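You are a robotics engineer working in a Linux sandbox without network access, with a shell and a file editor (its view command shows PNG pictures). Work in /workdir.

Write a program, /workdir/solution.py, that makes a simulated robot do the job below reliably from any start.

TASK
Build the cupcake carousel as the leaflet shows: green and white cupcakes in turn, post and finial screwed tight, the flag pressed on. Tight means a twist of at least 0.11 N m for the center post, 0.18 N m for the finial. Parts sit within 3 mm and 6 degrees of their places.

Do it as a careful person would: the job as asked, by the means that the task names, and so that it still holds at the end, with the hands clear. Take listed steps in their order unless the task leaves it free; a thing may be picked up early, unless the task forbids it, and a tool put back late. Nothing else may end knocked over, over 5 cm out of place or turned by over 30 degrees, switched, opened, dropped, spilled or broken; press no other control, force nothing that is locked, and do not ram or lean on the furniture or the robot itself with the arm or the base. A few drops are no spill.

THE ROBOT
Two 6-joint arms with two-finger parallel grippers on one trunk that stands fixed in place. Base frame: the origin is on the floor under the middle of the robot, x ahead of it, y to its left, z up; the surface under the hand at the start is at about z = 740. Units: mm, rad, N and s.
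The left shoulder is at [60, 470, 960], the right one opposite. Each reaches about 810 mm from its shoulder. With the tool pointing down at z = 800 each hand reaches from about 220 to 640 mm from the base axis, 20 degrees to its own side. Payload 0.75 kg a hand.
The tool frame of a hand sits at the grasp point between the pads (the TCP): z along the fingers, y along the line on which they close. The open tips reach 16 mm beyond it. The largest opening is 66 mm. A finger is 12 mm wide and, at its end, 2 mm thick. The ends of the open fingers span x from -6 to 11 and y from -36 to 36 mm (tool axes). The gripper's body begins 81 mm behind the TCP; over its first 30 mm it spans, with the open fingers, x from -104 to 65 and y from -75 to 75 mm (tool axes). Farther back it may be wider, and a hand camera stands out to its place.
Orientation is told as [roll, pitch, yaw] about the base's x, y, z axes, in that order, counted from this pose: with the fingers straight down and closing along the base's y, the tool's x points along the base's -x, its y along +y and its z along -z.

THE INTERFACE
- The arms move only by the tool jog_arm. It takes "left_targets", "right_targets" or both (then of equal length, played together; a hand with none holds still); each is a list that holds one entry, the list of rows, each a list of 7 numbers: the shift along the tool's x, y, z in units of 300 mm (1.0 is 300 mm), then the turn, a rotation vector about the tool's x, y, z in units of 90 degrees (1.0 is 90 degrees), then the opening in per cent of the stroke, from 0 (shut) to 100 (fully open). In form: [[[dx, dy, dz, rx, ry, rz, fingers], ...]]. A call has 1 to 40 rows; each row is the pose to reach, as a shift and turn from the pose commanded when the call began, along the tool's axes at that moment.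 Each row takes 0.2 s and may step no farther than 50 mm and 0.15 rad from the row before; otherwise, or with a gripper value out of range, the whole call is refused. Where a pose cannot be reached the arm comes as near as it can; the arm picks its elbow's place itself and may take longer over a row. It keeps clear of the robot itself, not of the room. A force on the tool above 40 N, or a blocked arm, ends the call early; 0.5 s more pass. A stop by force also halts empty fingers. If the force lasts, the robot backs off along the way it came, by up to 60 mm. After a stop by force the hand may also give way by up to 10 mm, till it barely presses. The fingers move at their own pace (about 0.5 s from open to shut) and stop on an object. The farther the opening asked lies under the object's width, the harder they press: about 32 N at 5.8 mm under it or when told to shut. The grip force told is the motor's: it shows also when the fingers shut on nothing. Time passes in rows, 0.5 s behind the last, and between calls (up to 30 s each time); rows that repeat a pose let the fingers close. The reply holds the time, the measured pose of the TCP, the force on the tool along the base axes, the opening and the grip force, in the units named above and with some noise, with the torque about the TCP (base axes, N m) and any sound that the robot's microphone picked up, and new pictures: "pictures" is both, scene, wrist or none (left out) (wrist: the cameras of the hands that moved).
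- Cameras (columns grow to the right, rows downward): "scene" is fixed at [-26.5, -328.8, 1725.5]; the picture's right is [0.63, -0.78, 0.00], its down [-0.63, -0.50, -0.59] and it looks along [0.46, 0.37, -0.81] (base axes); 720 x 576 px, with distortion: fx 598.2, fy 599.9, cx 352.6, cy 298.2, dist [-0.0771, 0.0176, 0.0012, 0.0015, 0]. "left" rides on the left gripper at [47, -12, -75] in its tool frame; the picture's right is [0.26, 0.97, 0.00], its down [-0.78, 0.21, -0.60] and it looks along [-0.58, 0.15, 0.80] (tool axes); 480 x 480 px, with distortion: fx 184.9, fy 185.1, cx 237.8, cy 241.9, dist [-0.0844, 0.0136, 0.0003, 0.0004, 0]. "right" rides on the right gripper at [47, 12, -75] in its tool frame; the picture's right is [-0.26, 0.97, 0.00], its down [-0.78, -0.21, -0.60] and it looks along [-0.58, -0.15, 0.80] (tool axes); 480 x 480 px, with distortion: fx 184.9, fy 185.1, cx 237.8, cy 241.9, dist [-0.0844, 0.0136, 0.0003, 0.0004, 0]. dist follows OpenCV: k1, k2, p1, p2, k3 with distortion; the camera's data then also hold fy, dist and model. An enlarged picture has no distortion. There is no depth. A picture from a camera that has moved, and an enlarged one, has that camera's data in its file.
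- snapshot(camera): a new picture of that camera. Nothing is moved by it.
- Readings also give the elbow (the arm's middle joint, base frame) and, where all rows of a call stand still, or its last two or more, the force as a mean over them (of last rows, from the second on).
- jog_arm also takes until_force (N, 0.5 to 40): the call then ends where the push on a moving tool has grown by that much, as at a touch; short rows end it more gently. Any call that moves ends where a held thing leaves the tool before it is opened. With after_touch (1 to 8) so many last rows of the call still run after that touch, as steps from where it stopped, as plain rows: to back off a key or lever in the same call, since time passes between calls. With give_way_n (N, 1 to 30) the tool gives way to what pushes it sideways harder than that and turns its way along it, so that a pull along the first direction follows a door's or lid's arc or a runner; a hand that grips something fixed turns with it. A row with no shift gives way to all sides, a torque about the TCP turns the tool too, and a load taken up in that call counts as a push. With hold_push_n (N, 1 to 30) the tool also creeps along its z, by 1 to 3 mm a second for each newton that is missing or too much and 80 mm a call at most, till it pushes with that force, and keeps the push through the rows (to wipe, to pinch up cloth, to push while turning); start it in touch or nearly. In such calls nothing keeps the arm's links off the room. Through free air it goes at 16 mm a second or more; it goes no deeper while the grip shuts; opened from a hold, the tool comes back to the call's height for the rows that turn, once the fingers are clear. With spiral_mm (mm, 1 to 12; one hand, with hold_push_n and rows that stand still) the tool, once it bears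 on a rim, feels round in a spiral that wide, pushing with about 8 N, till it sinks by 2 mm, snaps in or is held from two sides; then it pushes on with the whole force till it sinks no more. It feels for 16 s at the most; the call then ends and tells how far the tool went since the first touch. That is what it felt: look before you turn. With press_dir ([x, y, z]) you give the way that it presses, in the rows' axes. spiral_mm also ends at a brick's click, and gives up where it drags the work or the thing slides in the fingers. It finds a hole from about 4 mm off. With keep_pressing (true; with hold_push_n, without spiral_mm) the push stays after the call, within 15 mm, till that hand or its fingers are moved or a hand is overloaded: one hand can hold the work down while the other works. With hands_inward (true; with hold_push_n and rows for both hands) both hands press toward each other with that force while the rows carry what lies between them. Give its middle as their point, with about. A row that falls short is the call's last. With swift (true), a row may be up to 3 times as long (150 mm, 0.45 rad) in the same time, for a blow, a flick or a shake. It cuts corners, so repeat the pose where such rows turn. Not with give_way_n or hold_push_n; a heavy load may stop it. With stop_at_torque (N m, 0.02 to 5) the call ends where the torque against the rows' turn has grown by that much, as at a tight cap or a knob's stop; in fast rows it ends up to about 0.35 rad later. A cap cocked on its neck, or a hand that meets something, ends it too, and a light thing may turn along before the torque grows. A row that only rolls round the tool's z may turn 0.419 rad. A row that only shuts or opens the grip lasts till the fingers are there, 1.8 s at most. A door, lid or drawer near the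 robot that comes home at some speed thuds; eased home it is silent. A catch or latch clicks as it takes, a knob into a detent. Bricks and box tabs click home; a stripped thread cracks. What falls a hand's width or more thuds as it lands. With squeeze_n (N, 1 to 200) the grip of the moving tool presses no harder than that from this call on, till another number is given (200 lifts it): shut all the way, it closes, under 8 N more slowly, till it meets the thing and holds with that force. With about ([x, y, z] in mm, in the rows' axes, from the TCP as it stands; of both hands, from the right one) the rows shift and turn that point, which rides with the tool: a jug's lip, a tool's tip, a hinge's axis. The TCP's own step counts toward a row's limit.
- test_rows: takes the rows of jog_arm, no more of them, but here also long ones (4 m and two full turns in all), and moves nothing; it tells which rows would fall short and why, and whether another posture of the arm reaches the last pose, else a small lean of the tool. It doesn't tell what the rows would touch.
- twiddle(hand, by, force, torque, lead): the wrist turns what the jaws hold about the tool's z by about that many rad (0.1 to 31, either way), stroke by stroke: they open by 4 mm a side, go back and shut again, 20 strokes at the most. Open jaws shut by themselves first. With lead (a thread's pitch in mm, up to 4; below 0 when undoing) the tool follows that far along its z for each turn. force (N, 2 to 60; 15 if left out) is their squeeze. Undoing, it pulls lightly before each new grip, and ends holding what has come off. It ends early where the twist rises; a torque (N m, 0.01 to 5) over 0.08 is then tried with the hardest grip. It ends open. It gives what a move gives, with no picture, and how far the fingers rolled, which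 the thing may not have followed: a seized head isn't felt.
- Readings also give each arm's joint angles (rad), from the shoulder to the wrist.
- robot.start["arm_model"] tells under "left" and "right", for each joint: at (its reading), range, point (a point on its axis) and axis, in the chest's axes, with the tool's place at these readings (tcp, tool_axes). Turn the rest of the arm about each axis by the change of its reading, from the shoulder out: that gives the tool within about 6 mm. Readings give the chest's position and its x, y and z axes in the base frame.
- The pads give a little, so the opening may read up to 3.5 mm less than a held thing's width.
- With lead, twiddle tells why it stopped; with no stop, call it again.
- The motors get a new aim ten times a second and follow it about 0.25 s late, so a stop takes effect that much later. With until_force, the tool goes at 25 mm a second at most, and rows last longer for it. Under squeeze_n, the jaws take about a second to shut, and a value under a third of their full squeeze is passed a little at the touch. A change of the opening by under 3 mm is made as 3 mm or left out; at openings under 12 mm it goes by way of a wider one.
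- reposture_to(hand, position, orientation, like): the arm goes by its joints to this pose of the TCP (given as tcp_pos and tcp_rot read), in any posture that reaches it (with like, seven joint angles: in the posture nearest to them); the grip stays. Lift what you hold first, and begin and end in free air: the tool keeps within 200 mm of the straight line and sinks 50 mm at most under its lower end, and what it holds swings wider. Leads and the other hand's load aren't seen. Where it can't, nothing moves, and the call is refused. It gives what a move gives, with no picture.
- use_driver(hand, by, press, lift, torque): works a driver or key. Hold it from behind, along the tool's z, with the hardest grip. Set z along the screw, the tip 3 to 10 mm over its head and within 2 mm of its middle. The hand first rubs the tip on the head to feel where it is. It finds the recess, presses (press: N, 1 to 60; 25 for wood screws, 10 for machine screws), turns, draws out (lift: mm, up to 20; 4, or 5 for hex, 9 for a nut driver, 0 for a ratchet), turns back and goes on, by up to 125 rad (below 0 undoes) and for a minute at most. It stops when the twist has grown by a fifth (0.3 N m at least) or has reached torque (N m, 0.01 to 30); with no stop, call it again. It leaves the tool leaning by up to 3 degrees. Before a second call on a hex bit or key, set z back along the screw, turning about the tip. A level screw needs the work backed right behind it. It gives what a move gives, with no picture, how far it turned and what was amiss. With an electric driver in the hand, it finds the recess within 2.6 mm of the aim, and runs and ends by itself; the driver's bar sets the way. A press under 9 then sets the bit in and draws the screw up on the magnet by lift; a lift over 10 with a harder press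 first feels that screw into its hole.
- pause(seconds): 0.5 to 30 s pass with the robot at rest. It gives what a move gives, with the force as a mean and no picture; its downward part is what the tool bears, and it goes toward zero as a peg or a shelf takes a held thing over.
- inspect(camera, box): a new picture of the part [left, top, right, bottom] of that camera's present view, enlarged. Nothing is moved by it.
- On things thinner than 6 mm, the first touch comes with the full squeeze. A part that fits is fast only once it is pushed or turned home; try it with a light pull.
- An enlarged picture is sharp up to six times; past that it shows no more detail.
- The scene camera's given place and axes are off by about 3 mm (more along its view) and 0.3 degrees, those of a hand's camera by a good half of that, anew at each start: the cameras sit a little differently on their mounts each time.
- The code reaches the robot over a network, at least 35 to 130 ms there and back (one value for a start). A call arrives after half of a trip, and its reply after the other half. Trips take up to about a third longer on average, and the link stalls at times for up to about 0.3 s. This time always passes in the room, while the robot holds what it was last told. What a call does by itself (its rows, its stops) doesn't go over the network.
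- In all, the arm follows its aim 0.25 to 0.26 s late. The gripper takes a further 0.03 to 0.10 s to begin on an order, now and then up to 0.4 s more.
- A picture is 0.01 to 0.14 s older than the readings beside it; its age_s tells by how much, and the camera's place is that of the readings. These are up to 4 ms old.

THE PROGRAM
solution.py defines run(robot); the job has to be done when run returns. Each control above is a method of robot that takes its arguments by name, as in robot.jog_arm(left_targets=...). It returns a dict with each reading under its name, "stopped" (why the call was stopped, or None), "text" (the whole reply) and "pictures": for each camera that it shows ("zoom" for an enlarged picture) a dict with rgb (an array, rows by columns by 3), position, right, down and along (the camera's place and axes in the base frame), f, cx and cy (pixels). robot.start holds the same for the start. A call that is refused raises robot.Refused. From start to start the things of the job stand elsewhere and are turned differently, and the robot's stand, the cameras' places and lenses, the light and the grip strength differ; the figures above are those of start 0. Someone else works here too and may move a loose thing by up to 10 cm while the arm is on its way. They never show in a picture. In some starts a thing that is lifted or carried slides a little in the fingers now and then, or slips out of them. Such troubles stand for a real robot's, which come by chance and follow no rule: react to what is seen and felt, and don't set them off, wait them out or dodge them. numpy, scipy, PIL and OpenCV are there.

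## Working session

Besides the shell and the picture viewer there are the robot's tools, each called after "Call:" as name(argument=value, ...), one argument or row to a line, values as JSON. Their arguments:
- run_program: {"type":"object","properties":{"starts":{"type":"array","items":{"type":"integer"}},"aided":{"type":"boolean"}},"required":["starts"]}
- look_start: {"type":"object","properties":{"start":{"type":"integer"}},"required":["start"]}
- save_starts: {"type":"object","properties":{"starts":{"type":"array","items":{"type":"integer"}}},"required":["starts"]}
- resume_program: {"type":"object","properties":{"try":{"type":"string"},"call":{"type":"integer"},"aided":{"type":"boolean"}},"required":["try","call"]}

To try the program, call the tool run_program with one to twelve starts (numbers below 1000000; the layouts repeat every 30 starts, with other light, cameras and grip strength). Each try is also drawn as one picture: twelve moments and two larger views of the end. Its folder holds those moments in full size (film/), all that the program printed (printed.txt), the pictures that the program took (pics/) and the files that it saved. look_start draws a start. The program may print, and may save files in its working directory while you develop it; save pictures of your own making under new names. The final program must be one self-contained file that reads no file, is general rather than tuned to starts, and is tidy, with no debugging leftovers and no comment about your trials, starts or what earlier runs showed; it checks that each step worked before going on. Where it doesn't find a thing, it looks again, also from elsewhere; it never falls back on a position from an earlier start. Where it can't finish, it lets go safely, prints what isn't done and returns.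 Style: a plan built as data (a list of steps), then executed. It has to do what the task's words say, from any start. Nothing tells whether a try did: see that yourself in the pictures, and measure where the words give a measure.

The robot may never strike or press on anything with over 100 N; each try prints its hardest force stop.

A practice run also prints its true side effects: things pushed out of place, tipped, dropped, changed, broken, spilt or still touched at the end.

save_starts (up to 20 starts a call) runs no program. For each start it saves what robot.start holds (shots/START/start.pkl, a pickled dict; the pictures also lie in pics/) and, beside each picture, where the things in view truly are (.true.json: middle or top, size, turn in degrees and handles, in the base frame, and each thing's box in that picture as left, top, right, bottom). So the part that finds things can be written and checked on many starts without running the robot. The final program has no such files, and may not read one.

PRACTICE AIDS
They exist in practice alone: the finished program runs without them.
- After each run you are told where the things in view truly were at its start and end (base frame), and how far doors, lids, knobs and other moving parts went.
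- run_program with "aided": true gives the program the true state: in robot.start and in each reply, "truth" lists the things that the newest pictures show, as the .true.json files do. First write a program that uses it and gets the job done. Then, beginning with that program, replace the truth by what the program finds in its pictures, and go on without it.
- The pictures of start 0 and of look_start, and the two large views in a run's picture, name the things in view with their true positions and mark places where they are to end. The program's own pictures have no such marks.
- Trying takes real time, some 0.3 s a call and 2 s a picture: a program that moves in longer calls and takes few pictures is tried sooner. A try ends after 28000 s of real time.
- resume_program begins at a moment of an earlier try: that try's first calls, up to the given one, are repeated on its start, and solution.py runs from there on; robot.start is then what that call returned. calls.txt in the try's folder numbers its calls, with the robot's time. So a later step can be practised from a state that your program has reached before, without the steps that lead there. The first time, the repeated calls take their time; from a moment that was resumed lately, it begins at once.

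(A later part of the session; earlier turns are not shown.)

```bash
cd /workdir; cat dev/h_eyes.py
```

```text
# ---------------------------------------------------------------- looking

TABLE_AREA = ((200, -650), (850, 760))
BASE_AREA = ((300, -250), (720, 350))
WALL_FROM_BASE = 780.0
WOOD_COLOUR = np.array([1.37, 1.0, 0.745])
SEEN = 0.3  # the least agreement of an outline with the picture
SWINGS = (0, 10, -10, 22, -22, 40, -40)  # degrees by which a part may have swung between the pads


def disc(middle, radius):
    return middle + radius * level(np.arange(12) * 30 * DEG)


def padded(points, margin):
    return (points[:, None] + margin * STAR).reshape(-1, 3)


def acquire(view, part, reach):
    """Turns a view so that a part's outline falls on the part, if it is within so many rad."""
    outline = Outline(view, part.kind.shape, inverse(view.pose) @ part.pose)
    if len(outline.points) < 50:
        return 0.0
    right, down = outline.best_slide(reach * view.focal[0]) / view.focal
    middle = carry(inverse(view.pose), part.pose[:3, 3])
    view.change[3:] += change_of(frame(rotation=swing(unit(middle / middle[2] + [right, down, 0]), unit(middle))))[3:]
    return agreement(fit([view], [part], [view.freedom(8, 0.06)], (10, 6, 3))[:, 0])


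class Eyes:
    """Finds the parts and keeps track of them."""

    def __init__(self, robot, room):
        self.room, self.arms = room, room.arms
        self.scene, self.base = Camera(robot, "scene"), None
        self.phantoms = collections.defaultdict(list)  # by kind, the parts that turned out not to be there
        for arm in self.arms:
            outwards = -np.sign(arm.chain.shoulder[1]) * np.array([0, -20, -38, -55, -75]) * DEG
            angles = arm.solve(frame(arm.chain.shoulder + 190 * level(outwards) + 60 * Z, tool_axes(outwards, 0.0)))
            angles = angles[room.clearance(arm, angles, solids=room.solids()) > 20]
            arm.parking = max(angles, key=lambda angles: self.table_in_sight(arm, angles) - abs(angles[0]))

    def table_in_sight(self, arm, angles):
        lens = self.scene.lens
        image = lens.open.copy()
        for body in arm.bodies(angles):
            lens.mask(body, image)
        places = np.array(list(itertools.product(range(280, 700, 40), range(-480, 600, 40), [TABLE])))
        return lens.sees(lens.project(places), image) @ (0.1 + (length(places - [490, 50, TABLE]) < 180))

    def sights(self, arm, target, count, heights=(985, 1045)):
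        """Joint angles, as unlike each other as may be, from which a hand's camera sees a point."""
        angles = np.array([arm.sight(target, bearing * DEG, lean * DEG, height) for height in heights
                           for bearing in range(-45, 46, 15) for lean in (-25, -12, 0, 10, 20, 32)])
        angles = angles[(arm.chain.leeway(angles) > 0.15) & (self.room.clearance(arm, angles, FULL_GAP) > 18)]
        away = length(arm.pose_at(angles)[:, :3, 3] - target)
        angles, chosen = angles[away < away.min(initial=np.inf) + 220], []
        while len(chosen) < min(count, len(angles)):
            spread = length(angles[:, None] - np.array(chosen)).min(1) if chosen else -away[away < away.min() + 220]
            chosen.append(angles[spread.argmax()])
        return chosen

    def look_from(self, arm, angles):
        """Takes an empty hand to these joint angles and gets its fingers out of its camera's view."""
        if angles is not arm.angles:
            self.room.go(arm, angles)
        if arm.gap < FULL_GAP - 6:
            arm.set_fingers(FULL_GAP)

    def tour(self, arm, goals, close_up=None):
        """Views from each of these joint angles; the arm ends parked."""
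        views = []
        while goals:
            goal = goals.pop(int(np.argmin(arm.chain.travel(arm.angles, np.array(goals)))))
            with contextlib.suppress(Trouble):
                self.look_from(arm, goal)
                views.append(arm.camera.shoot(self.arms))
                if close_up is not None and views[-1].sharpness(close_up.mean(0)):
                    views.append(arm.camera.shoot(self.arms, close_up))
        self.room.go(arm, arm.parking)
        return views

    def scene_views(self):
        corners = np.array(list(itertools.product((230, 700), (-220, 220), (TABLE, TABLE + 110))))
        return [self.scene.shoot(self.arms, corners + y * Y) for y in (-280, 60, 400)]

    def side_sights(self, arm, count):
        return self.sights(arm, np.array([460, 100 + 0.72 * arm.chain.shoulder[1], TABLE]), count)

    def find_base(self):
        """Looks for the base with the scene camera, then with each hand."""
        middle = np.array([490, 50, TABLE])
        for arm in (None, *self.arms):
            views = (self.tour(arm, self.sights(arm, middle, 2)) if arm
                     else [self.scene.shoot(self.arms, disc(middle, 330))])
            for view in views:
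                for score, base in find([view], BASE, 1, [], BASE_AREA):
                    if score > SEEN:
                        return base
        raise Trouble("the base is nowhere to be seen")

    def calibrate(self):
        """Finds the base, and from many views of it the errors of the arms and cameras. Returns the views."""
        self.room.fixtures = np.array([(450, 0, TABLE, *Z, 700, 205)], float)
        for arm in self.arms:
            self.room.go(arm, arm.parking)
        base = self.base = self.find_base()
        middle = base.pose[:3, 3]
        self.room.wall = max(middle[1] + WALL_FROM_BASE, self.room.wall)
        views = [*self.scene_views(), self.scene.shoot(self.arms, disc(middle, 130))]
        for arm in self.arms:
            views += self.tour(arm, self.sights(arm, middle, 6) + self.side_sights(arm, 3), disc(middle, 165))
        unknowns, good = [base.freedom(20, spin=0.1), (self.scene.errors, [3, 3, 5, 0.005, 0.005, 0.005])], []
        for camera in (self.scene, *(arm.camera for arm in self.arms)):
            own = [view for view in views if view.camera is camera]
            scores = np.array([acquire(view, base, 0.17 if camera.arm else 0.03) for view in own])
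            fitting = [view for view, score in zip(own, scores) if score > max(0.6 * scores.max(), SEEN)]
            if camera.arm and len(fitting) < 4:
                raise Trouble(f"the {camera.name} camera does not make out the base")
            for view in set(own) - set(fitting):
                view.change[:] = 0
            self.take_tint(camera, fitting, own)
            good += fitting
        for arm in self.arms:
            unknowns += [(arm.errors, [0.02] * 5 + [0.05, 3, 3, 2, 0.004, 0.004, 0.004]),
                         (arm.camera.errors, [1.8, 1.8, 2.5, 0.003, 0.003, 0.003])]
        fit(good, [base], unknowns + [view.freedom(0.3, 0.001) for view in good], (6, 4, 2))
        far = heading(middle - self.arms[0].chain.shoulder) - heading(base.pose[:3, 0])
        base.ride_on(None, base.pose @ spun(far - wrap(far, BASE.period)))
        base.done, self.room.parts = True, [base]
        self.room.fixtures = np.zeros((0, 8))
        return [view for view in views if view.distortion.any() or view.camera is self.scene]

    def take_tint(self, camera, fitting, views):
        """Takes a camera's colour cast from the table around the base."""
        points = np.vstack([disc(self.base.pose[:3, 3] - 20 * Z, radius) for radius in (130, 142, 154)])
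        colours = np.vstack([WOOD_COLOUR * 100] + [view.sample(view.rgb, pixels)[view.sees(pixels)] + 1
                                                   for view in fitting for pixels in [view.project(points)]])
        camera.tint = np.median(colours / colours[:, 1:2], 0) / WOOD_COLOUR
        for view in views:
            view.maps.clear()

    def take_stock(self, views):
        """Finds all loose parts anew, first those that plainly stand as they wait. Returns whether all are plain."""
        room, plain = self.room, True
        room.parts = [part for part in room.parts if part.done or part.parent]
        for strays, kind in itertools.product((False, True), STOCK):
            found, count = [], room.missing(kind)
            for rank, rests in enumerate([None, *stray_poses(kind)] if strays else [None]):
                if sum(score > PLAIN for score, _ in found) < count:
                    found += [(score - 0.02 * rank, part)
                              for score, part in find(views, kind, count, room.parts, TABLE_AREA, rests)]
            if strays and kind in (POST, DRUM, POLE) and sum(score > PLAIN for score, _ in found) < count:
                found += self.find_perched(views, kind)
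            for score, part in apart(found, room.parts):
                likely = strays and score > 0.8 * SEEN and part.gap_to(self.phantoms[kind]) > 0
                if room.missing(kind) and (score > PLAIN or likely):
                    room.parts.append(part)
                    plain &= score > 0.85 * PLAIN
            for view in views:
                view.maps.clear()
        self.note_fixtures()
        return plain and not any(map(room.missing, STOCK))

    def find_perched(self, views, kind):
        """Parts of a kind that may lie on the base, with their scores."""
        middle, others = self.base.pose[:2, 3], [part for part in self.room.parts if part is not self.base]
        found = [pair for rests in perched_poses(kind)
                 for pair in find(views, kind, 1, others, (middle - 150, middle + 150), rests)]
        for _, part in found:
            part.ride_on(None, raised(part.pose, np.clip(-part.gap_to([self.base]), 0, 5)))
        return found

    def note_fixtures(self):
        """Infers the rack, the board, the leaflet and the free table from the parts."""
        room, middle = self.room, self.base.pose[:3, 3] * [1, 1, 0]
        loose = [part for part in room.parts if not part.done and part.parent is None]
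        standing = [part for part in loose if slant(part.pose) < 0.3]
        fixtures = [(*part.pose[:2, 3], 750, *Z, 25, 10) for part in standing if part.kind is POLE]
        board = np.array([part.pose[:2, 3] for part in standing if part.kind in (POST, FLAG)])
        if len(board) and length(board[0] - board[-1]) < 170:
            fixtures += [(*place, 742, *Z, 23, 5) for place in np.linspace(board[0], board[-1], 6)]
        if not len(room.free_spots):
            places = np.array([part.pose[:3, 3] for part in [self.base, *loose]])[:, :2]
            leaflet = middle + [(290, y, TABLE + 110) for y in range(-150, 301, 50)]
            fixtures += [(*place, *Z, 55, 130) for place in leaflet if length(places - place[:2]).min() > 95]
            border = cv2.convexHull(np.float32(np.vstack([places, disc(middle, 165)[:, :2]])))
            room.free_spots = np.array([(x, y, TABLE) for x in range(200, 700, 20) for y in range(-500, 600, 20)
                                        if cv2.pointPolygonTest(border, (x, y), False) > 0])
        room.fixtures = np.unique(np.vstack([room.fixtures, *fixtures]).round(), axis=0)

    def follow_base(self, views):
        """Finds the base again if it has been moved."""
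        base = self.base
        unknowns = [base.freedom(4, spin=0.04)] + [view.freedom(1.5, 0.004) for view in views]
        if agreement(fit(views, [base], unknowns, (8, 4, 2), self.room.parts)[:, 0]) < SEEN:
            for score, found in find(views, BASE, 1, [], BASE_AREA):
                if score > SEEN:
                    spin = heading(found.pose[:3, 0]) - heading(base.pose[:3, 0])
                    base.ride_on(None, found.pose @ spun(wrap(spin, BASE.period) - spin))
        base.keep_change()

    def survey(self, views=()):
        """Finds all loose parts, looking from more places while any is missing or in doubt."""
        views = list(views)
        for count in (2, 5):
            if views and self.take_stock(views):
                return
            for arm in self.arms:
                if not arm.load:
                    goals = self.side_sights(arm, count)[-3:] + self.sights(arm, self.base.pose[:3, 3], count)[-2:]
                    views += self.tour(arm, goals)
            views = [view for view in views if view.camera.arm][-14:] + self.scene_views()
            self.follow_base(views)
        self.take_stock(views)

    def forget(self, part):
        self.room.parts.remove(part)
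        self.phantoms[part.kind].append(part)
        raise Lost(f"the {part.kind.name} is not where it was")

    def look_closely(self, part):
        """Finds out just how a part rests, and whether it is there at all."""
        arm, match = self.room.nearest_arm(part), 0.0
        for goal in self.sights(arm, part.middle, 3, part.middle[2] + np.array([145, 230])):
            self.look_from(arm, goal)
            match = max(match, self.check_part(arm, part, part.parent is None))
            if match > 2.2 * SEEN:
                return
        if match < 1.4 * SEEN:
            self.forget(part)

    def look_on(self, seat, kind):
        """Looks whether a missing part stands on a seat."""
        part = Part(kind, raised(seat.pose, seat.slack))
        part.ride_on(seat.parent)
        self.room.parts.append(part)
        with contextlib.suppress(Lost):
            self.look_closely(part)
            if seat.beside(part) > 7:
                self.forget(part)

    def check_part(self, arm, part, unsure=False):
        """Corrects a resting part's pose by what a hand's camera sees of it; if unsure, it may rest in any way."""
        views = [arm.camera.shoot(self.arms, padded(part.hull(), 14))]
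        start, kind = part.pose, part.kind
        outline = Outline(views[0], kind.shape, inverse(views[0].pose) @ start)
        guesses = [start]
        if len(outline.points):
            right, down = outline.best_slide(11 * np.median(outline.scale)) / np.median(outline.scale)
            shift, sight = views[0].pose[:3, :3] @ [right, down, 0], unit(part.middle - views[0].pose[:3, 3])
            guesses.append(frame(shift - sight * shift[2] / min(sight[2], -0.4)) @ start)
        if unsure:
            views.append(self.scene.shoot(self.arms, padded(part.hull(), 14)))
            rests = np.vstack([lying_poses(kind), standing_poses(kind, kind.stand)])
            places = [carry(guess, kind.shape.middle) * [1, 1, 0] + rise * Z for guess in guesses for rise in (0, 10)]
            guesses += [frame(place) @ rest for place in places for rest in rests]
        loose = [view.freedom(2, 0.001) for view in views[1:]]
        return self.best_of(part, guesses, lambda: fit(views, [part], [part.freedom(6, 2, 0.01), *loose], (5, 2.5, 1.2),
                                                       self.room.parts), 0.75)

    @staticmethod
    def best_of(placed, guesses, fitting, enough, doubt=0.08):
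        """Fits from each guess of a pose till one is good enough, and keeps the best. Returns its agreement.

        The second guess has to beat the first by half the doubt, any other by all of it.
        """
        start, results = placed.pose, []
        for guess in guesses:
            placed.ride_on(placed.parent, guess)
            outlines = fitting()[:, 0]
            results.append((agreement(outlines), sum(len(outline.points) for outline in outlines), placed.pose))
            if results[-1][0] > enough and results[-1][1] >= 0.7 * results[0][1]:
                break
        scores, counts, poses = zip(*results)
        shown = np.minimum(np.array(counts) / (0.7 * max(counts[0], np.median(counts)) + 1), 1)
        best = (scores * shown - doubt * np.minimum(np.arange(len(scores)) / 2, 1)).argmax()
        placed.ride_on(placed.parent, poses[best] if scores[best] > SEEN else start)
        return scores[best]

    def fit_grip(self, arm, views, swings, enough):
        """Finds how a part sits in the fingers; it may have slid in them, or swung by one of these angles."""
        arm.centre_grip()
        part, start = arm.load, arm.grip.pose
        slides = [0 * Z] + [far * way for far in (7, 16) for way in (-Z, start[:3, 2])] + [7 * Z]
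        guesses = [frame(slide) @ start @ nudge([0, 0, 0, 0, swung * DEG, 0])
                   for swung in swings for slide in slides[:6 if abs(swung) < 20 else 2]]
        guesses.insert(1, arm.pose)
        unknowns = [(arm.grip.change, [2, 0.7, 2, 0.012, 0.04, 0.015]), part.freedom(0, spin=0.05)]
        return self.best_of(arm.grip, guesses, lambda: fit(views, [part], unknowns, (5, 2.5, 1.2), self.room.parts),
                            enough, 0.08 if len(views) > 1 else 0.16)

    def check_grip(self, arm):
        return self.fit_grip(arm, [arm.camera.shoot(self.arms, padded(arm.load.hull(), 10))], SWINGS, 0.5)

    def post_watcher(self, arm, angles, target):
        """Sends the other hand to where it sees a point from the side while this arm works at these angles.

        Returns whether there was such a place.
        """
        room, watcher = self.room, self.room.other(arm)
        options = np.array([watcher.angles] + [
            watcher.sight(target, bearing * DEG, lean * DEG, target[2] + rise) for bearing in range(-45, 46, 15)
            for lean, rise in ((0, 150), (15, 110), (15, 170), (30, 70), (30, 120), (42, 50), (42, 85))])
        solids = np.vstack([room.solids([arm.load]), room.bulk(arm, angles, 45), room.bulk(arm, arm.angles, 25)])
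        able = (watcher.chain.leeway(options) > 0.1) & (room.clearance(watcher, options, FULL_GAP, solids=solids) > 20)
        eyes = watcher.camera.pose_at(options)
        sight, own = target - eyes[:, :3, 3], target - arm.camera.pose_at(angles[0])[:3, 3]
        marks = target + 10 * Z + np.array([0 * X, 14 * X, -14 * X, 14 * Y, -14 * Y, 25 * Z])
        rays = marks[:, None] + np.linspace(0.08, 0.8, 25)[:, None] * (eyes[:, None, None, :3, 3] - marks[:, None])
        screens = np.vstack([room.solids([arm.load]), room.bulk(arm, angles[0])])
        hidden = (distances(rays, screens).min((-1, -2)) < 0).mean(1)
        crosswise = np.abs(np.sin(heading(sight) - heading(own)))
        worth = crosswise - 2 * hidden - length(sight) / 700 + 0.6 * unit(sight)[:, 2]
        worth += 0.2 * (np.arange(len(options)) == 0) - 9 * ((unit(sight) * eyes[:, :3, 2]).sum(1) < np.cos(17 * DEG))
        best = np.where(able, worth, -np.inf).argmax()
        if able[best]:
            self.look_from(watcher, options[best] if best else watcher.angles)
        return able[best] and worth[best] > -5

    def check_seat(self, arm, part, seat, enough=0.55):
        """Measures a part, held or not, against the carousel with all cameras. Returns the agreement of each.

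        If the part does not agree well enough where it is thought to be, it is looked for nearby.
        """
        arm.centre_grip()
        hull, middle = part.hull(), seat.pose[:3, 3]
        around = np.vstack([disc(middle, 50), disc(middle + seat.depth * Z, 20), padded(hull, 8)])
        low = around[around[:, 2] < max(hull[:, 2].min(), middle[2] + seat.depth) + 70]
        views = [arm.camera.shoot(self.arms, low)]
        views += [camera.shoot(self.arms, around) for camera in (self.room.other(arm).camera, self.scene)]
        guides = [other for other in self.room.parts
                  if other.done and other.kind in (POST, CANOPY, FINIAL) and other is not part]
        unknowns = [(arm.trim, [1.5, 1.5, 1.5, 0.005, 0.005, 0.005]), self.base.freedom(2, spin=0.02),
                    views[1].freedom(1.5, 0.005), views[2].freedom(0.7, 0.0005)]
        unknowns += [guide.freedom(0.3, 0.5, 0.002, 0.005) for guide in guides]
        unknowns.append((arm.grip.change, [2.5, 0.7, 2.5, 0.012, 0.04, 0.015]) if part is arm.load
                        else part.freedom(3, 4, 0.05, 0.05))
        for again in (True, False):
            outlines = fit(views, [part, self.base, *guides], unknowns, (5, 2.5, 1.2), self.room.parts)
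            match = agreement(outlines[:, 0])
            if match > enough or not again:
                break
            if part is arm.load:
                self.fit_grip(arm, views, SWINGS[:1 if match > 0.55 else None], 0.8)
            else:
                guesses = [*frame(8 * np.array([0 * Z, X, -X, Y, -Y, Z, -Z])) @ part.pose, seat.pose]
                self.best_of(part, guesses,
                             lambda: fit(views, [part], unknowns[-1:], (5, 2.5, 1.2), self.room.parts), 0.6)
        for placed in (self.base, arm.grip, part):
            placed.keep_change()
        return match, agreement(outlines[:, 1:].ravel())
```

```bash
cd /workdir; nproc; ls runs | tail -30; for d in runs/018_*; do echo $d $(stat -c '%y' $d/pics/$(ls $d/pics | sort -n | head -1) | cut -c12-19) $(stat -c '%y' $d/printed.txt | cut -c12-19) $(tail -1 $d/calls.txt | cut -c1-80); done; for d in runs/017_*; do echo $d $(tail -1 $d/note.txt | cut -c1-60); done
```

```text
2
016_start109
016_start90
016_start92
016_start93
016_start94
016_start96
016_start98
016_start99
017_start121
017_start122
017_start124
017_start125
017_start126
017_start128
017_start130
017_start132
017_start133
017_start136
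017_start137
017_start139
018_start20
018_start21
018_start22
018_start23
018_start24
018_start25
018_start26
018_start27
018_start28
018_start29
runs/018_start20 00:00:00 11:57:03 929 1421.8 s jog_arm
runs/018_start21 00:00:00 11:58:54 910 1436.8 s jog_arm
runs/018_start22 00:00:00 11:57:34 967 1580.5 s jog_arm
runs/018_start23 00:00:00 12:01:39 1074 1524.1 s jog_arm
runs/018_start24 00:00:00 11:59:13 978 1436.4 s jog_arm
runs/018_start25 00:00:00 11:53:19 902 1305.0 s jog_arm
runs/018_start26 00:00:00 11:58:59 1036 1423.9 s jog_arm
runs/018_start27 00:00:00 11:53:34 896 1301.5 s jog_arm
runs/018_start28 00:00:00 11:58:32 969 1463.0 s jog_arm
runs/018_start29 00:00:00 12:02:26 1047 1500.9 s jog_arm
runs/017_start121 [1416 2201s r4149 c305] end
runs/017_start122 [1229 2080s r3833 c249] end
runs/017_start124 [1390 2963s r4800 c825] end
runs/017_start125 [1263 2140s r4079 c401] end
runs/017_start126 [497 1324s r2404 c599] end
runs/017_start128 [1395 2435s r4174 c358] end
runs/017_start130 [1084 1821s r3321 c235] end
runs/017_start132 [498 1306s r2088 c395] end
runs/017_start133 [1181 2207s r4060 c536] end
runs/017_start136 [1123 1847s r3290 c190] end
runs/017_start137 [1138 1867s r3321 c193] end
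runs/017_start139 [1538 2516s r4263 c308] end
```

```bash
cd /workdir; cat dev/g_plan.py; cat dev/f_arm.py
```

```text
# ---------------------------------------------------------------- planning

BEARINGS = np.arange(48) * 7.5 * DEG
LEANS = np.array([-95, -80, -65, -55, -45, -37, -30, -23, -15, 0, 12, 22, 30, 37, 44, 51, 58, 65, 72, 80, 95]) * DEG
BACK_OFF = frame(-45 * Z)
EASY = 0.3
LEDGE = np.array([182, 837])  # x and z of the front edge of the robot's own platform


@dataclass(frozen=True)
class Fitting:
    """How a part goes onto its seat."""
    lips: tuple = (4.0,)  # the heights over the seat at which it may catch
    pushes: tuple = ()  # N, one after the other till it is home
    period: float = 0.0  # the turn that maps the seat on itself
    slack: float = 0.0  # how high it stands till it is screwed or snapped on
    within: float = 2.2  # how high it may seem to stand when it is home
    funnel: float = 0.0  # by how many mm more than others it may seem off, as its seat centres it
    twist: float = 0.0  # N m that it is screwed on with


class Seat(Placed):
    """Where a part goes."""

    def __init__(self, offset, parent=None, fitting=Fitting()):
        super().__init__(offset, parent)
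        self.fitting, self.depth, self.slack, self.period = fitting, fitting.lips[0], fitting.slack, fitting.period

    def beside(self, part):
        return length(part.pose[:2, 3] - self.pose[:2, 3])

    def over(self, part):
        return part.pose[2, 3] - self.pose[2, 3]

    def spin(self, part):
        return heading((inverse(self.pose) @ part.pose)[:3, 0])

    def holds(self, part, aside, height, tilt):
        """Whether a part is within so many mm, sideways and upward, and so many degrees of its place."""
        funnel = self.fitting.funnel
        return (self.beside(part) < aside + funnel and -5 < self.over(part) < height
                and slant(part.pose) < (tilt + 3 * funnel) * DEG)

    def bears(self, part):
        """Whether a part stands on it, though it may not be home yet."""
        height = self.slack + self.fitting.within + 1.2 + self.fitting.funnel
        return self.holds(part, 3, height, 9 if self.slack else 5.5)

    def has(self, part):
        """Whether a part is all the way down on it."""
        return self.holds(part, 2.6, self.fitting.within, 5)

    def takes(self, part):
        """Whether a part is as far down on it as putting it there can get it."""
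        return part.caught or self.bears(part) if self.slack else self.has(part)

    def keeps(self, part):
        """Whether a part is home and, if it has to be, fast."""
        return part.fast if self.slack else self.has(part)


@functools.lru_cache(None)
def grips_on(kind):
    """Tool poses in a part's axes, by hold and lean and then by bearing, with a cost for each hold and lean."""
    grips = np.array([frame(Z * height, tool_axes(0.0, lean)) @ frame(-Z * short)
                      for height, short in kind.holds for lean in LEANS])
    costs = np.array([0.06 * rank + 0.12 * (short > 10.5) + 0.06 * np.abs(LEANS - 25 * DEG)
                      for rank, (_, short) in enumerate(kind.holds)]).ravel()
    foot_in_sight = (unit(-carry(grips, EYE[None])[:, 0]) * (grips[:, :3, :3] @ GAZE)).sum(1) > np.cos(48 * DEG)
    return spun(BEARINGS) @ grips[:, None], (costs + 0.2 * ~foot_in_sight)[:, None]


def best_link(kind, taking, placing, period):
    """From the ease of each grip at two places: the worth of the best carry between them, its ease and its grip."""
    grips, costs = grips_on(kind)
    step = max(1, round(period / BEARINGS[1]))
    placing = np.max([np.roll(placing, shift, 1) for shift in range(0, len(BEARINGS), step)], 0)
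    ease = np.minimum(taking, placing)
    worth = ease + 0.1 * (taking + placing) - costs
    best = np.unravel_index(worth.argmax(), worth.shape)
    return worth[best], ease[best], grips[best]


class Room:
    """Knows what stands where, and finds grips and ways that keep clear of it."""

    def __init__(self, arms):
        self.arms, self.parts, self.fixtures, self.free_spots = arms, [], np.zeros((0, 8)), np.zeros((0, 3))
        self.wall = 700.0  # the y up to which there is room on the left
        self.daring = 0.0  # by how many mm a grip may come closer to things than is comfortable
        self.whim, self.dice = 0.0, np.random.default_rng(0)  # how much chance is mixed into the choice of a grip

    def loose(self, kind):
        return [part for part in self.parts if part.kind is kind and not part.done]

    def missing(self, kind):
        return STOCK[kind] - sum(part.kind is kind for part in self.parts)

    def let_fall(self, part):
        """Takes a part to have fallen straight down, till it is seen again."""
        others = [other for other in self.parts if other is not part]
        part.ride_on(None)
        while part.hull()[:, 2].min() > TABLE + 5 and part.gap_to(others) > 0:
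            part.ride_on(None, raised(part.pose, -5.0))

    def other(self, arm):
        return self.arms[arm is self.arms[0]]

    def nearest_arm(self, part):
        return min(self.arms, key=lambda arm: length(arm.chain.shoulder - part.middle))

    def bulk(self, arm, angles, margin=0.0):
        """Cylinders that cover an arm's forearm and hand."""
        middles, sizes = arm.balls(np.atleast_2d(angles))
        return np.array([(*middle, *Z, size + margin, size + margin)
                         for row in middles for middle, size in zip(row, sizes) if size > 8])

    def solids(self, without=()):
        columns = [(*arm.chain.shoulder - 160 * Z, *Z, 95, 200) for arm in self.arms]
        return np.vstack([self.fixtures, columns, solids_of(part for part in self.parts if part not in without)])

    def clearance(self, arm, angles, gap=None, loaded=True, solids=None):
        """The least room around an arm at each of these joint angles, up to 40 mm."""
        if solids is None:
            solids = np.vstack([self.solids([arm.load]), self.bulk(self.other(arm), self.other(arm).angles, 18)])
        middles, radii = arm.balls(angles, gap, loaded)
        beyond = middles[..., ::2] - LEDGE
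        ledge = length(np.maximum(beyond, 0)) + np.minimum(beyond.max(-1), 0)
        table = middles[..., 2] - TABLE + 3.5 * (radii < 2)  # the fingertips may skim it
        room = np.min([table, self.wall - middles[..., 1], 830 + middles[..., 1], ledge], 0) - radii
        points, axes = middles.reshape(-1, 3), solids[:, 3:6]
        reach = solids[:, 6:7] * np.sqrt(np.maximum(1 - axes ** 2, 0)) + solids[:, 7:8] * np.abs(axes) + 60
        near = ((solids[:, :3] + reach > points.min(0)) & (solids[:, :3] - reach < points.max(0))).all(1)
        for block in np.array_split(solids[near], near.sum() * len(points) // 200000 + 1):
            if len(block):
                room = np.minimum(room, distances(np.float32(middles), np.float32(block)).min(-1) - radii)
        return np.minimum(room.min(-1), 40)

    def route(self, arm, goal, margin, tipping, scatter):
        """Corners in joint space of a way to a goal that keeps a margin and tips a load by so much at most."""
        ends, gap = np.array([arm.angles, goal]), max(arm.gap, arm.opening)
        poses, tight = arm.pose_at(ends), self.clearance(arm, ends, gap) - 1.5
        plumb = unit(poses[:, 2, :3].sum(0))
        upright = np.cos(min(np.arccos(min(poses[0, 2, :3] @ plumb, 1)) + tipping, np.pi)) if arm.load else -1

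        def clear(angles):
            away = arm.chain.travel(angles[:, None], ends)
            room = self.clearance(arm, angles, gap) >= np.minimum((tight + 0.008 * margin * away).min(1), margin)
            return room & (arm.pose_at(angles)[:, 2, :3] @ plumb >= upright)

        @functools.lru_cache(None)
        def joined(first, second):
            line = np.linspace(nodes[first], nodes[second], int(spans[first, second] / 12) + 3)[1:-1]
            return all(clear(line[start::4]).all() for start in (2, 0, 1, 3) if start < len(line))

        anchors = np.vstack([poses, blend(*poses, 2)[:1]])
        inward = unit((arm.chain.shoulder - anchors[:, :3, 3]) * [1, 1, 0])
        nodes = np.vstack([arm.solve(frame(up * Z + back * inward) @ anchors)
                           for up in (0, 35, 80, 140, 220) for back in (0, 50, 120, 200)][1:]
                          + [arm.solve(poses @ frame(-back * Z)) for back in (40, 100)] + [arm.parking])
        seeds = np.vstack([nodes, np.repeat(ends, 10, 0)])
        nodes = np.vstack([nodes, *arm.trail]
                          + [seeds + self.dice.normal(0, spread, seeds.shape) for spread in scatter])
        nodes = nodes[arm.chain.leeway(nodes) > 0.03]
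        nodes = np.vstack([ends, nodes[clear(nodes)]])
        spans = arm.chain.travel(nodes[:, None], nodes)
        costs = 20 + spans + spans ** 2 * (len(scatter) - 1) / 600
        for _ in range(400):
            before, way = dijkstra(costs, indices=0, return_predecessors=True)[1], [1]
            if before[1] < 0:
                break
            while way[-1]:
                way.append(before[way[-1]])
            blocked = [leg for leg in zip(way, way[1:]) if not joined(*leg)]
            if not blocked:
                return nodes[way[::-1]]
            for leg in blocked:
                costs[leg] = costs[leg[::-1]] = np.inf

    def go(self, arm, goal, speed=160.0, alone=False):
        """Takes an arm to a goal; if the other one is in the way, that is parked first."""
        other = self.other(arm)
        crowded = self.clearance(arm, goal, solids=self.bulk(other, other.angles, 18)) < 15
        for margin, tipping, scatter in ((16, 0.55, [0.15]), (16, 1.0, [0.15, 0.3]),
                                         *[(9, 2.5, [0.07, 0.15, 0.3, 0.5])] * 3):
            if crowded and not alone and other.chain.travel(other.angles, other.parking) > 20:
                try:
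                    self.go(other, other.parking, alone=True)
                except Trouble:
                    self.go(arm, arm.parking, alone=True)
                    self.go(other, other.parking, alone=True)
            corners = self.route(arm, goal, margin, tipping, scatter)
            if corners is not None:
                arm.drift[:] = 0
                arm.trail.extend(corners)
                return arm.follow(arm.paced(corners, speed * margin / 16))
            crowded = True
        raise Trouble(f"the {arm.side} arm has no free way")

    def ease(self, arm, part, pose, tools, depth, gap):
        """How well a hand gets to, from and up from a part with each tool pose: 1 is easily, below 0 not at all."""
        shape, tools = tools.shape[:-2], tools.reshape(-1, 4, 4)
        stages = [tools, tools @ BACK_OFF, tools @ frame(BACK_OFF[:3, 3] / 2)]
        stages += [raised(tools, height) for height in np.linspace(0, depth + 12, 2 + int(depth / 40))[1:]]
        angles = arm.solve(np.array(stages))
        ease = np.minimum(arm.chain.leeway(angles).min(0) / 0.22, 1)
        ease[np.abs(angles - angles[0]).max((0, 2)) > 0.5 + depth / 200] = -1
        around, own = self.solids([part]), solids_of([Part(part.kind, pose)]) - np.repeat([0, 2], [6, 2])
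        for stage, joints in enumerate(angles):
            able = np.flatnonzero(ease > 0)
            solids = np.vstack([around, own]) if stage < 3 else around
            for batch in np.array_split(able, len(able) // 100 + 1) if len(able) else ():
                room = self.clearance(arm, joints[batch], min(gap, FULL_GAP), False, solids) + self.daring
                ease[batch] = np.minimum(ease[batch],
                                         np.interp(room, [-20, 0, 2.5, 5, 9, 20], [-1, 0, 0.35, 0.7, 0.9, 1]))
        awkward = (0.1 + 0.2 * part.kind.shape.wide) * np.arccos(np.clip(-tools[:, 2, 2], -1, 1)) ** 2
        awkward += 0.04 * angles[0, :, 3] ** 2
        return (ease / (1 + awkward)).reshape(shape)

    def ease_at(self, arm, part, pose, depth=16.0):
        """The ease of every grip on a part in a pose."""
        ease = self.ease(arm, part, pose, pose @ grips_on(part.kind)[0], depth, part.kind.width + 2 * part.kind.play)
        return ease * (1 - self.whim * self.dice.random((len(ease), 1)))

    def placing(self, arm, seat):
        """The easiest tool pose that puts what an arm holds on a seat, with its ease."""
        grip, spins = inverse(arm.load.pose) @ arm.pose, np.arange(0, 2 * np.pi - 0.01, seat.period or BEARINGS[1])
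        start = 0 if seat.period else seat.spin(arm.load)
        tools = seat.pose @ spun(start + spins) @ grip
        ease = self.ease(arm, arm.load, seat.pose, tools, seat.depth, arm.load.kind.width + 10)
        best = (ease + 0.3 * arm.chain.leeway(arm.solve(tools)).clip(-1, 0.5) + 0.02 * np.cos(spins)).argmax()
        return ease[best], tools[best]

    def rests(self, part, sockets):
        """Places where a part may wait for another grip."""
        if part.kind is POLE:
            return [seat for seat in sockets if Part(POLE, seat.pose).gap_to(set(self.parts) - {part, seat.parent}) > 0]
        room = distances(self.free_spots + 12 * Z, self.solids([part])).min(1) - part.kind.solids[0][2]
        reach = np.max([length(self.free_spots - arm.chain.shoulder) for arm in self.arms], 0)
        worth = np.minimum(room, 70) - 0.25 * reach
        spots = []
        while len(spots) < 3 and (room > 20).any():
            spots.append(self.free_spots[np.where(room > 20, worth, -np.inf).argmax()])
            room[length(self.free_spots - spots[-1]) < 90] = 0
        seats = [Seat(frame(spot)) for spot in spots]
        if part.lying:
            rests = lying_poses(part.kind)
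            seats += [Seat(frame(spot - TABLE * Z) @ rest) for spot in spots[:2] for rest in rests[::len(rests) // 6]]
        return seats

    def choose(self, parts, seat, sockets):
        """Which arm takes which part with which grip, and where to: the seat, or a rest on the way to it."""
        kind = parts[0].kind
        for part in parts if kind is POLE else ():  # a pole's ends are alike; if it lies, the nearer one is its top
            if part.lying and part.pose[:3, 2] @ (self.nearest_arm(part).chain.shoulder - part.middle) < 0:
                part.ride_on(None, part.pose @ frame(2 * kind.shape.middle, about(0, np.pi)))
        placing = {arm: self.ease_at(arm, parts[0], seat.pose, seat.depth) for arm in self.arms}
        taking = {(arm, part): self.ease_at(arm, part, part.pose) for arm in self.arms for part in parts}
        plans = [(*best_link(kind, table, placing[arm], seat.period), arm, part, seat)
                 for (arm, part), table in taking.items()]
        if max(plan[1] for plan in plans) < 2 * EASY:
            part = max(parts, key=lambda part: max(taking[arm, part].max() for arm in self.arms))
            for rest in self.rests(part, sockets):
                there = {arm: self.ease_at(arm, part, rest.pose) for arm in self.arms}
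                onward = max(best_link(kind, there[arm], placing[arm], seat.period)[:2] for arm in self.arms)
                detour = EASY + 0.4 * (kind.slender and not rest.parent and slant(rest.pose) < 0.1)
                for arm in self.arms:
                    worth, ease, grip = best_link(kind, taking[arm, part], there[arm], 0.0)
                    plans.append((min(worth, onward[0]) - detour, min(ease, onward[1]), grip, arm, part, rest))
        _, ease, grip, arm, part, stop = max(plans, key=lambda plan: (plan[1] > 0, plan[0]))
        if ease <= 0:
            raise Hemmed(f"no hand can bring a {kind.name} to its place")
        return arm, part, grip, stop


# ---------------------------------------------------------------- cameras and arms

class Trouble(Exception):
    """A step did not go as planned."""


class Lost(Trouble):
    """Something is not where it was."""


class Hemmed(Trouble):
    """No hand gets at a part."""


def told_pose(picture):
    axes = np.c_[picture["right"], picture["down"], picture["along"]]
    return frame(picture["position"], Rotation.from_matrix(axes).as_matrix())


class Camera:
    """The scene camera, or one that rides on an arm."""

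    def __init__(self, robot, name, arm=None):
        self.robot, self.name, self.arm = robot, name, arm
        self.tint, self.errors = np.array([1.12, 1.0, 0.9]), np.zeros(6)
        self.mount = told_pose(robot.start["pictures"][name])
        if arm:
            self.mount = inverse(arm.chain.pose(arm.angles)) @ self.mount
        self.lens = View(robot.start["pictures"][name], self)

    def pose_at(self, angles):
        return (self.arm.pose_at(angles) if self.arm else np.eye(4)) @ self.mount @ nudge(self.errors)

    def box_round(self, points):
        """The part of the picture that shows these points."""
        size = self.lens.size
        pixels = self.lens.pixels(carry(inverse(self.pose_at(self.arm and self.arm.angles)), points))
        low, high = np.clip([pixels.min(0), pixels.max(0)], 0, size)
        half = size * np.clip(((high - low) / size).max(), 1 / 6, 1) / 2
        middle = np.clip((low + high) / 2, half, size - half)
        return np.r_[middle - half, middle + half].round().astype(int).tolist()

    def shoot(self, arms, points=None):
        """A view of all there is, or an enlarged one of some points, with the arms in it left out."""
        box = None if points is None else self.box_round(points)
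        if box is None or box[2] - box[0] > 0.8 * self.lens.size[0]:
            picture = self.robot.snapshot(camera=self.name)["pictures"][self.name]
        else:
            picture = self.robot.inspect(camera=self.name, box=box)["pictures"]["zoom"]
        if self.arm:
            self.arm.angles = self.arm.chain.solve(told_pose(picture) @ inverse(self.mount))
        view = View(picture, self)
        for arm in arms:
            for body in arm.bodies(arm.angles)[:3 if arm is self.arm else None]:
                view.screen(body)
        return view


GIVE = np.array([4.0, 3.2, 2.75, 18.0, 15.0, 15.0]) / 1000  # rad for each N m on a joint
FRICTION = np.array([5.1, 4.0, 5.0, 1.8, 1.6, 5.8]) / 1000  # rad by which an unloaded joint trails its aim
NEAR_ENOUGH = np.array([1.2, 1.2, 1.5, 2.5, 2.5, 4.0]) / 1000  # a joint that is off by less is left to stick


class Arm:
    """Drives one arm along joint paths, making up for its sag, its friction and the errors of its readings."""

    def __init__(self, robot, side):
        self.robot, self.side, self.chain = robot, side, Kinematics(robot.start, side)
        self.errors, self.trim, self.drift = np.zeros(12), np.zeros(6), np.zeros(6)
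        self.grip, self.load, self.opening, self.push = Placed(parent=self), None, FULL_GAP, 0.0
        self.heard, self.slipped, self.trail = "", False, collections.deque(maxlen=24)
        self.read(robot.start)
        self.aim, self.parking, self.camera = self.angles, self.angles, Camera(robot, side, self)

    def read(self, reply):
        self.reply, self.gap = reply, reply[self.side + "_finger_gap"]
        self.heard += str(reply.get("heard") or "")
        self.slipped |= "left the tool" in str(reply.get("stopped"))
        axes = Rotation.from_euler("xyz", reply[self.side + "_tcp_rot"]).as_matrix() @ TOOL_DOWN
        self.angles = self.chain.solve(frame(reply[self.side + "_tcp_pos"], axes))

    @property
    def emptied(self):
        """Whether its load has left the fingers."""
        return self.slipped or self.gap < self.load.kind.width / 2

    def footing(self):
        return frame(self.chain.shoulder) @ nudge(self.errors[6:]) @ frame(-self.chain.shoulder)

    def pose_at(self, angles):
        return self.footing() @ self.chain.pose(angles + self.errors[:6]) @ nudge(self.trim)

    @property
    def pose(self):
        return self.pose_at(self.angles)

    def solve(self, poses):
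        return self.chain.solve(inverse(self.footing()) @ poses @ inverse(nudge(self.trim))) - self.errors[:6]

    def centre_grip(self):
        """Takes a held part to be midway between the pads again; only along them can it slide and swing."""
        self.grip.ride_on(self, self.pose @ nudge(change_of(inverse(self.pose) @ self.grip.pose) * [1, 0, 1, 0, 1, 0]))

    def sight(self, target, bearing, lean, height):
        """Joint angles with the TCP at a height from which the hand's camera looks at a point."""
        tool = frame(rotation=tool_axes(heading(target - self.chain.shoulder) + bearing, lean))
        camera = tool @ self.camera.mount
        distance = (target[2] - height - camera[2, 3]) / camera[2, 2]
        return self.solve(frame(target - carry(camera, distance * Z)) @ tool)

    def balls(self, angles, gap=None, loaded=True):
        load = np.zeros((0, 4))
        if self.load and loaded:
            load = balls_of(self.load.kind).copy()
            load[:, :3] = carry(inverse(self.pose) @ self.load.pose, load[:, :3])
        middles, radii = self.chain.balls(angles + self.errors[:6], self.gap if gap is None else gap, load)
        return carry(self.footing(), middles), radii

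    def bodies(self, angles):
        """Points whose hulls cover the fingers, the rest of the hand and the two links."""
        joints = carry(self.footing(), self.chain.chain(angles + self.errors[:6])[1])
        pieces = [np.c_[carry(self.pose_at(angles), piece[:, :3]), piece[:, 3]] for piece in self.chain.hand(self.gap)]
        pieces += [np.c_[joints[ends], [48, 48]] for ends in ([1, 2], [2, 4])]
        return [(piece[:, None, :3] + piece[:, 3:, None] * STAR).reshape(-1, 3) for piece in pieces]

    def sag(self, angles, push=0.0):
        """How far the joints give way to the weights, and to pressing down with so many N."""
        poses, points, axes = self.chain.chain(angles)
        weights = [(7.8, points[..., 1:3, :].mean(-2), 2), (6.9, points[..., 3:5, :].mean(-2), 4),
                   (7.8, carry(poses, [(-10, 0, -120)])[..., 0, :], 6),
                   ((self.load.kind.weight if self.load else 0) - push, poses[..., :3, 3], 6)]
        return GIVE * sum(np.cross(axes, points - place[..., None, :])[..., 2] * np.expand_dims(weight, -1) / 1000
                          * (np.arange(6) < joints) for weight, place, joints in weights)

    def lag(self):
        """How far the joints are held back by friction and by what the hand meets."""
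        return self.aim + self.sag(self.angles, self.push) + self.drift - self.angles

    def settle_aim(self):
        """Gives the arm a known aim where it stands."""
        self.aim, self.push = self.angles - self.sag(self.angles), 0.0
        pose = self.chain.pose(self.aim)
        turns = Rotation.from_matrix(pose[:3, :3] @ TOOL_DOWN).as_euler("xyz")
        self.read(self.robot.reposture_to(hand=self.side, position=pose[:3, 3].tolist(), orientation=turns.tolist(),
                                          like=np.insert(self.aim, 2, 0).tolist()))

    def send(self, aims, **options):
        """Plays joint aims as rows, in as many calls as they need."""
        aims, rows = list(aims), []
        while aims:
            back, last = inverse(self.chain.pose(self.aim)), self.aim
            while aims and len(rows) < 40:
                step = change_of(inverse(self.chain.pose(last)) @ self.chain.pose(aims[0]))
                if length(step[:3]) > 46 or length(step[3:]) > 0.14:
                    aims.insert(0, (last + aims[0]) / 2)
                    continue
                last = aims.pop(0)
                row = change_of(back @ self.chain.pose(last)) / np.repeat([300, np.pi / 2], 3)
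                rows.append([*row.tolist(), float(np.clip(100 * self.opening / FULL_GAP, 0, 100))])
            self.aim = last
            self.read(self.robot.jog_arm(**{self.side + "_targets": [rows]}, pictures="none", **options))
            rows = []
            reason, short = self.reply["stopped"], "out of reach" in self.reply["text"]
            if reason or short:
                self.settle_aim()
                raise Lost(f"the {self.side} arm was stopped: {reason}") if reason else Trouble("a pose is too far")

    def follow(self, path, push=0.0, rest=0, **options):
        """Goes through joint angles, one a row, aiming ahead of each joint by its friction."""
        aims, there, self.push = [], self.angles, np.ravel(push)[-1]
        for angles, sag in zip(path, self.sag(np.array(path), push)):
            friction = FRICTION + 0.4 * np.abs(sag)
            ahead = angles + friction * np.clip((angles - there) / NEAR_ENOUGH, -1, 1)
            aims.append(ahead - sag - self.drift)
            there = np.clip(there, ahead - friction, ahead + friction)
        self.send(aims + aims[-1:] * rest, **options)
        return self.angles - there

    def paced(self, corners, speed):
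        """Rows along straight lines in joint space that start and end gently; speed is in mm a second."""
        corners = np.array(corners)
        dense = np.vstack([corners[:1]] + [np.linspace(a, b, 9)[1:] for a, b in zip(corners, corners[1:])])
        way = np.r_[0, np.cumsum(self.chain.travel(dense[:-1], dense[1:]) + 1e-6)]
        count = int(way[-1] / (0.2 * speed)) + 2
        steps = np.minimum(np.minimum(np.arange(count) + 1, 0.5 * (count - np.arange(count))), 2)
        return np.array([np.interp(way[-1] * np.cumsum(steps) / steps.sum(), way, joint) for joint in dense.T]).T

    def line_to(self, *poses, speed=60.0, **options):
        line = np.vstack([blend(start, end, 4) for start, end in zip([self.pose, *poses], poses)])
        return self.follow(self.paced([self.angles, *self.solve(line)], speed), **options)

    def set_fingers(self, opening, squeeze=200.0):
        """Opens or shuts the fingers while the arm keeps its aim."""
        self.opening = min(opening, FULL_GAP)
        self.send([self.aim] * (3 if opening else 8 if squeeze < 8 else 5), squeeze_n=float(squeeze))

    def home_in(self, pose, point=np.zeros(3), within=1.0, tries=4):
        """Corrects the arm till a point (tool axes) is where this pose puts it. Returns what is left, in mm."""
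        for attempt in range(tries + 1):
            miss = length(carry(self.pose, point) - carry(pose, point))
            askew = length(change_of(inverse(self.pose) @ pose)[3:])
            if attempt == tries or (miss < within and askew < 0.015 * within):
                return miss
            self.drift = np.clip(self.drift + 0.3 * self.follow([self.solve(pose)]), -0.008, 0.008)
```

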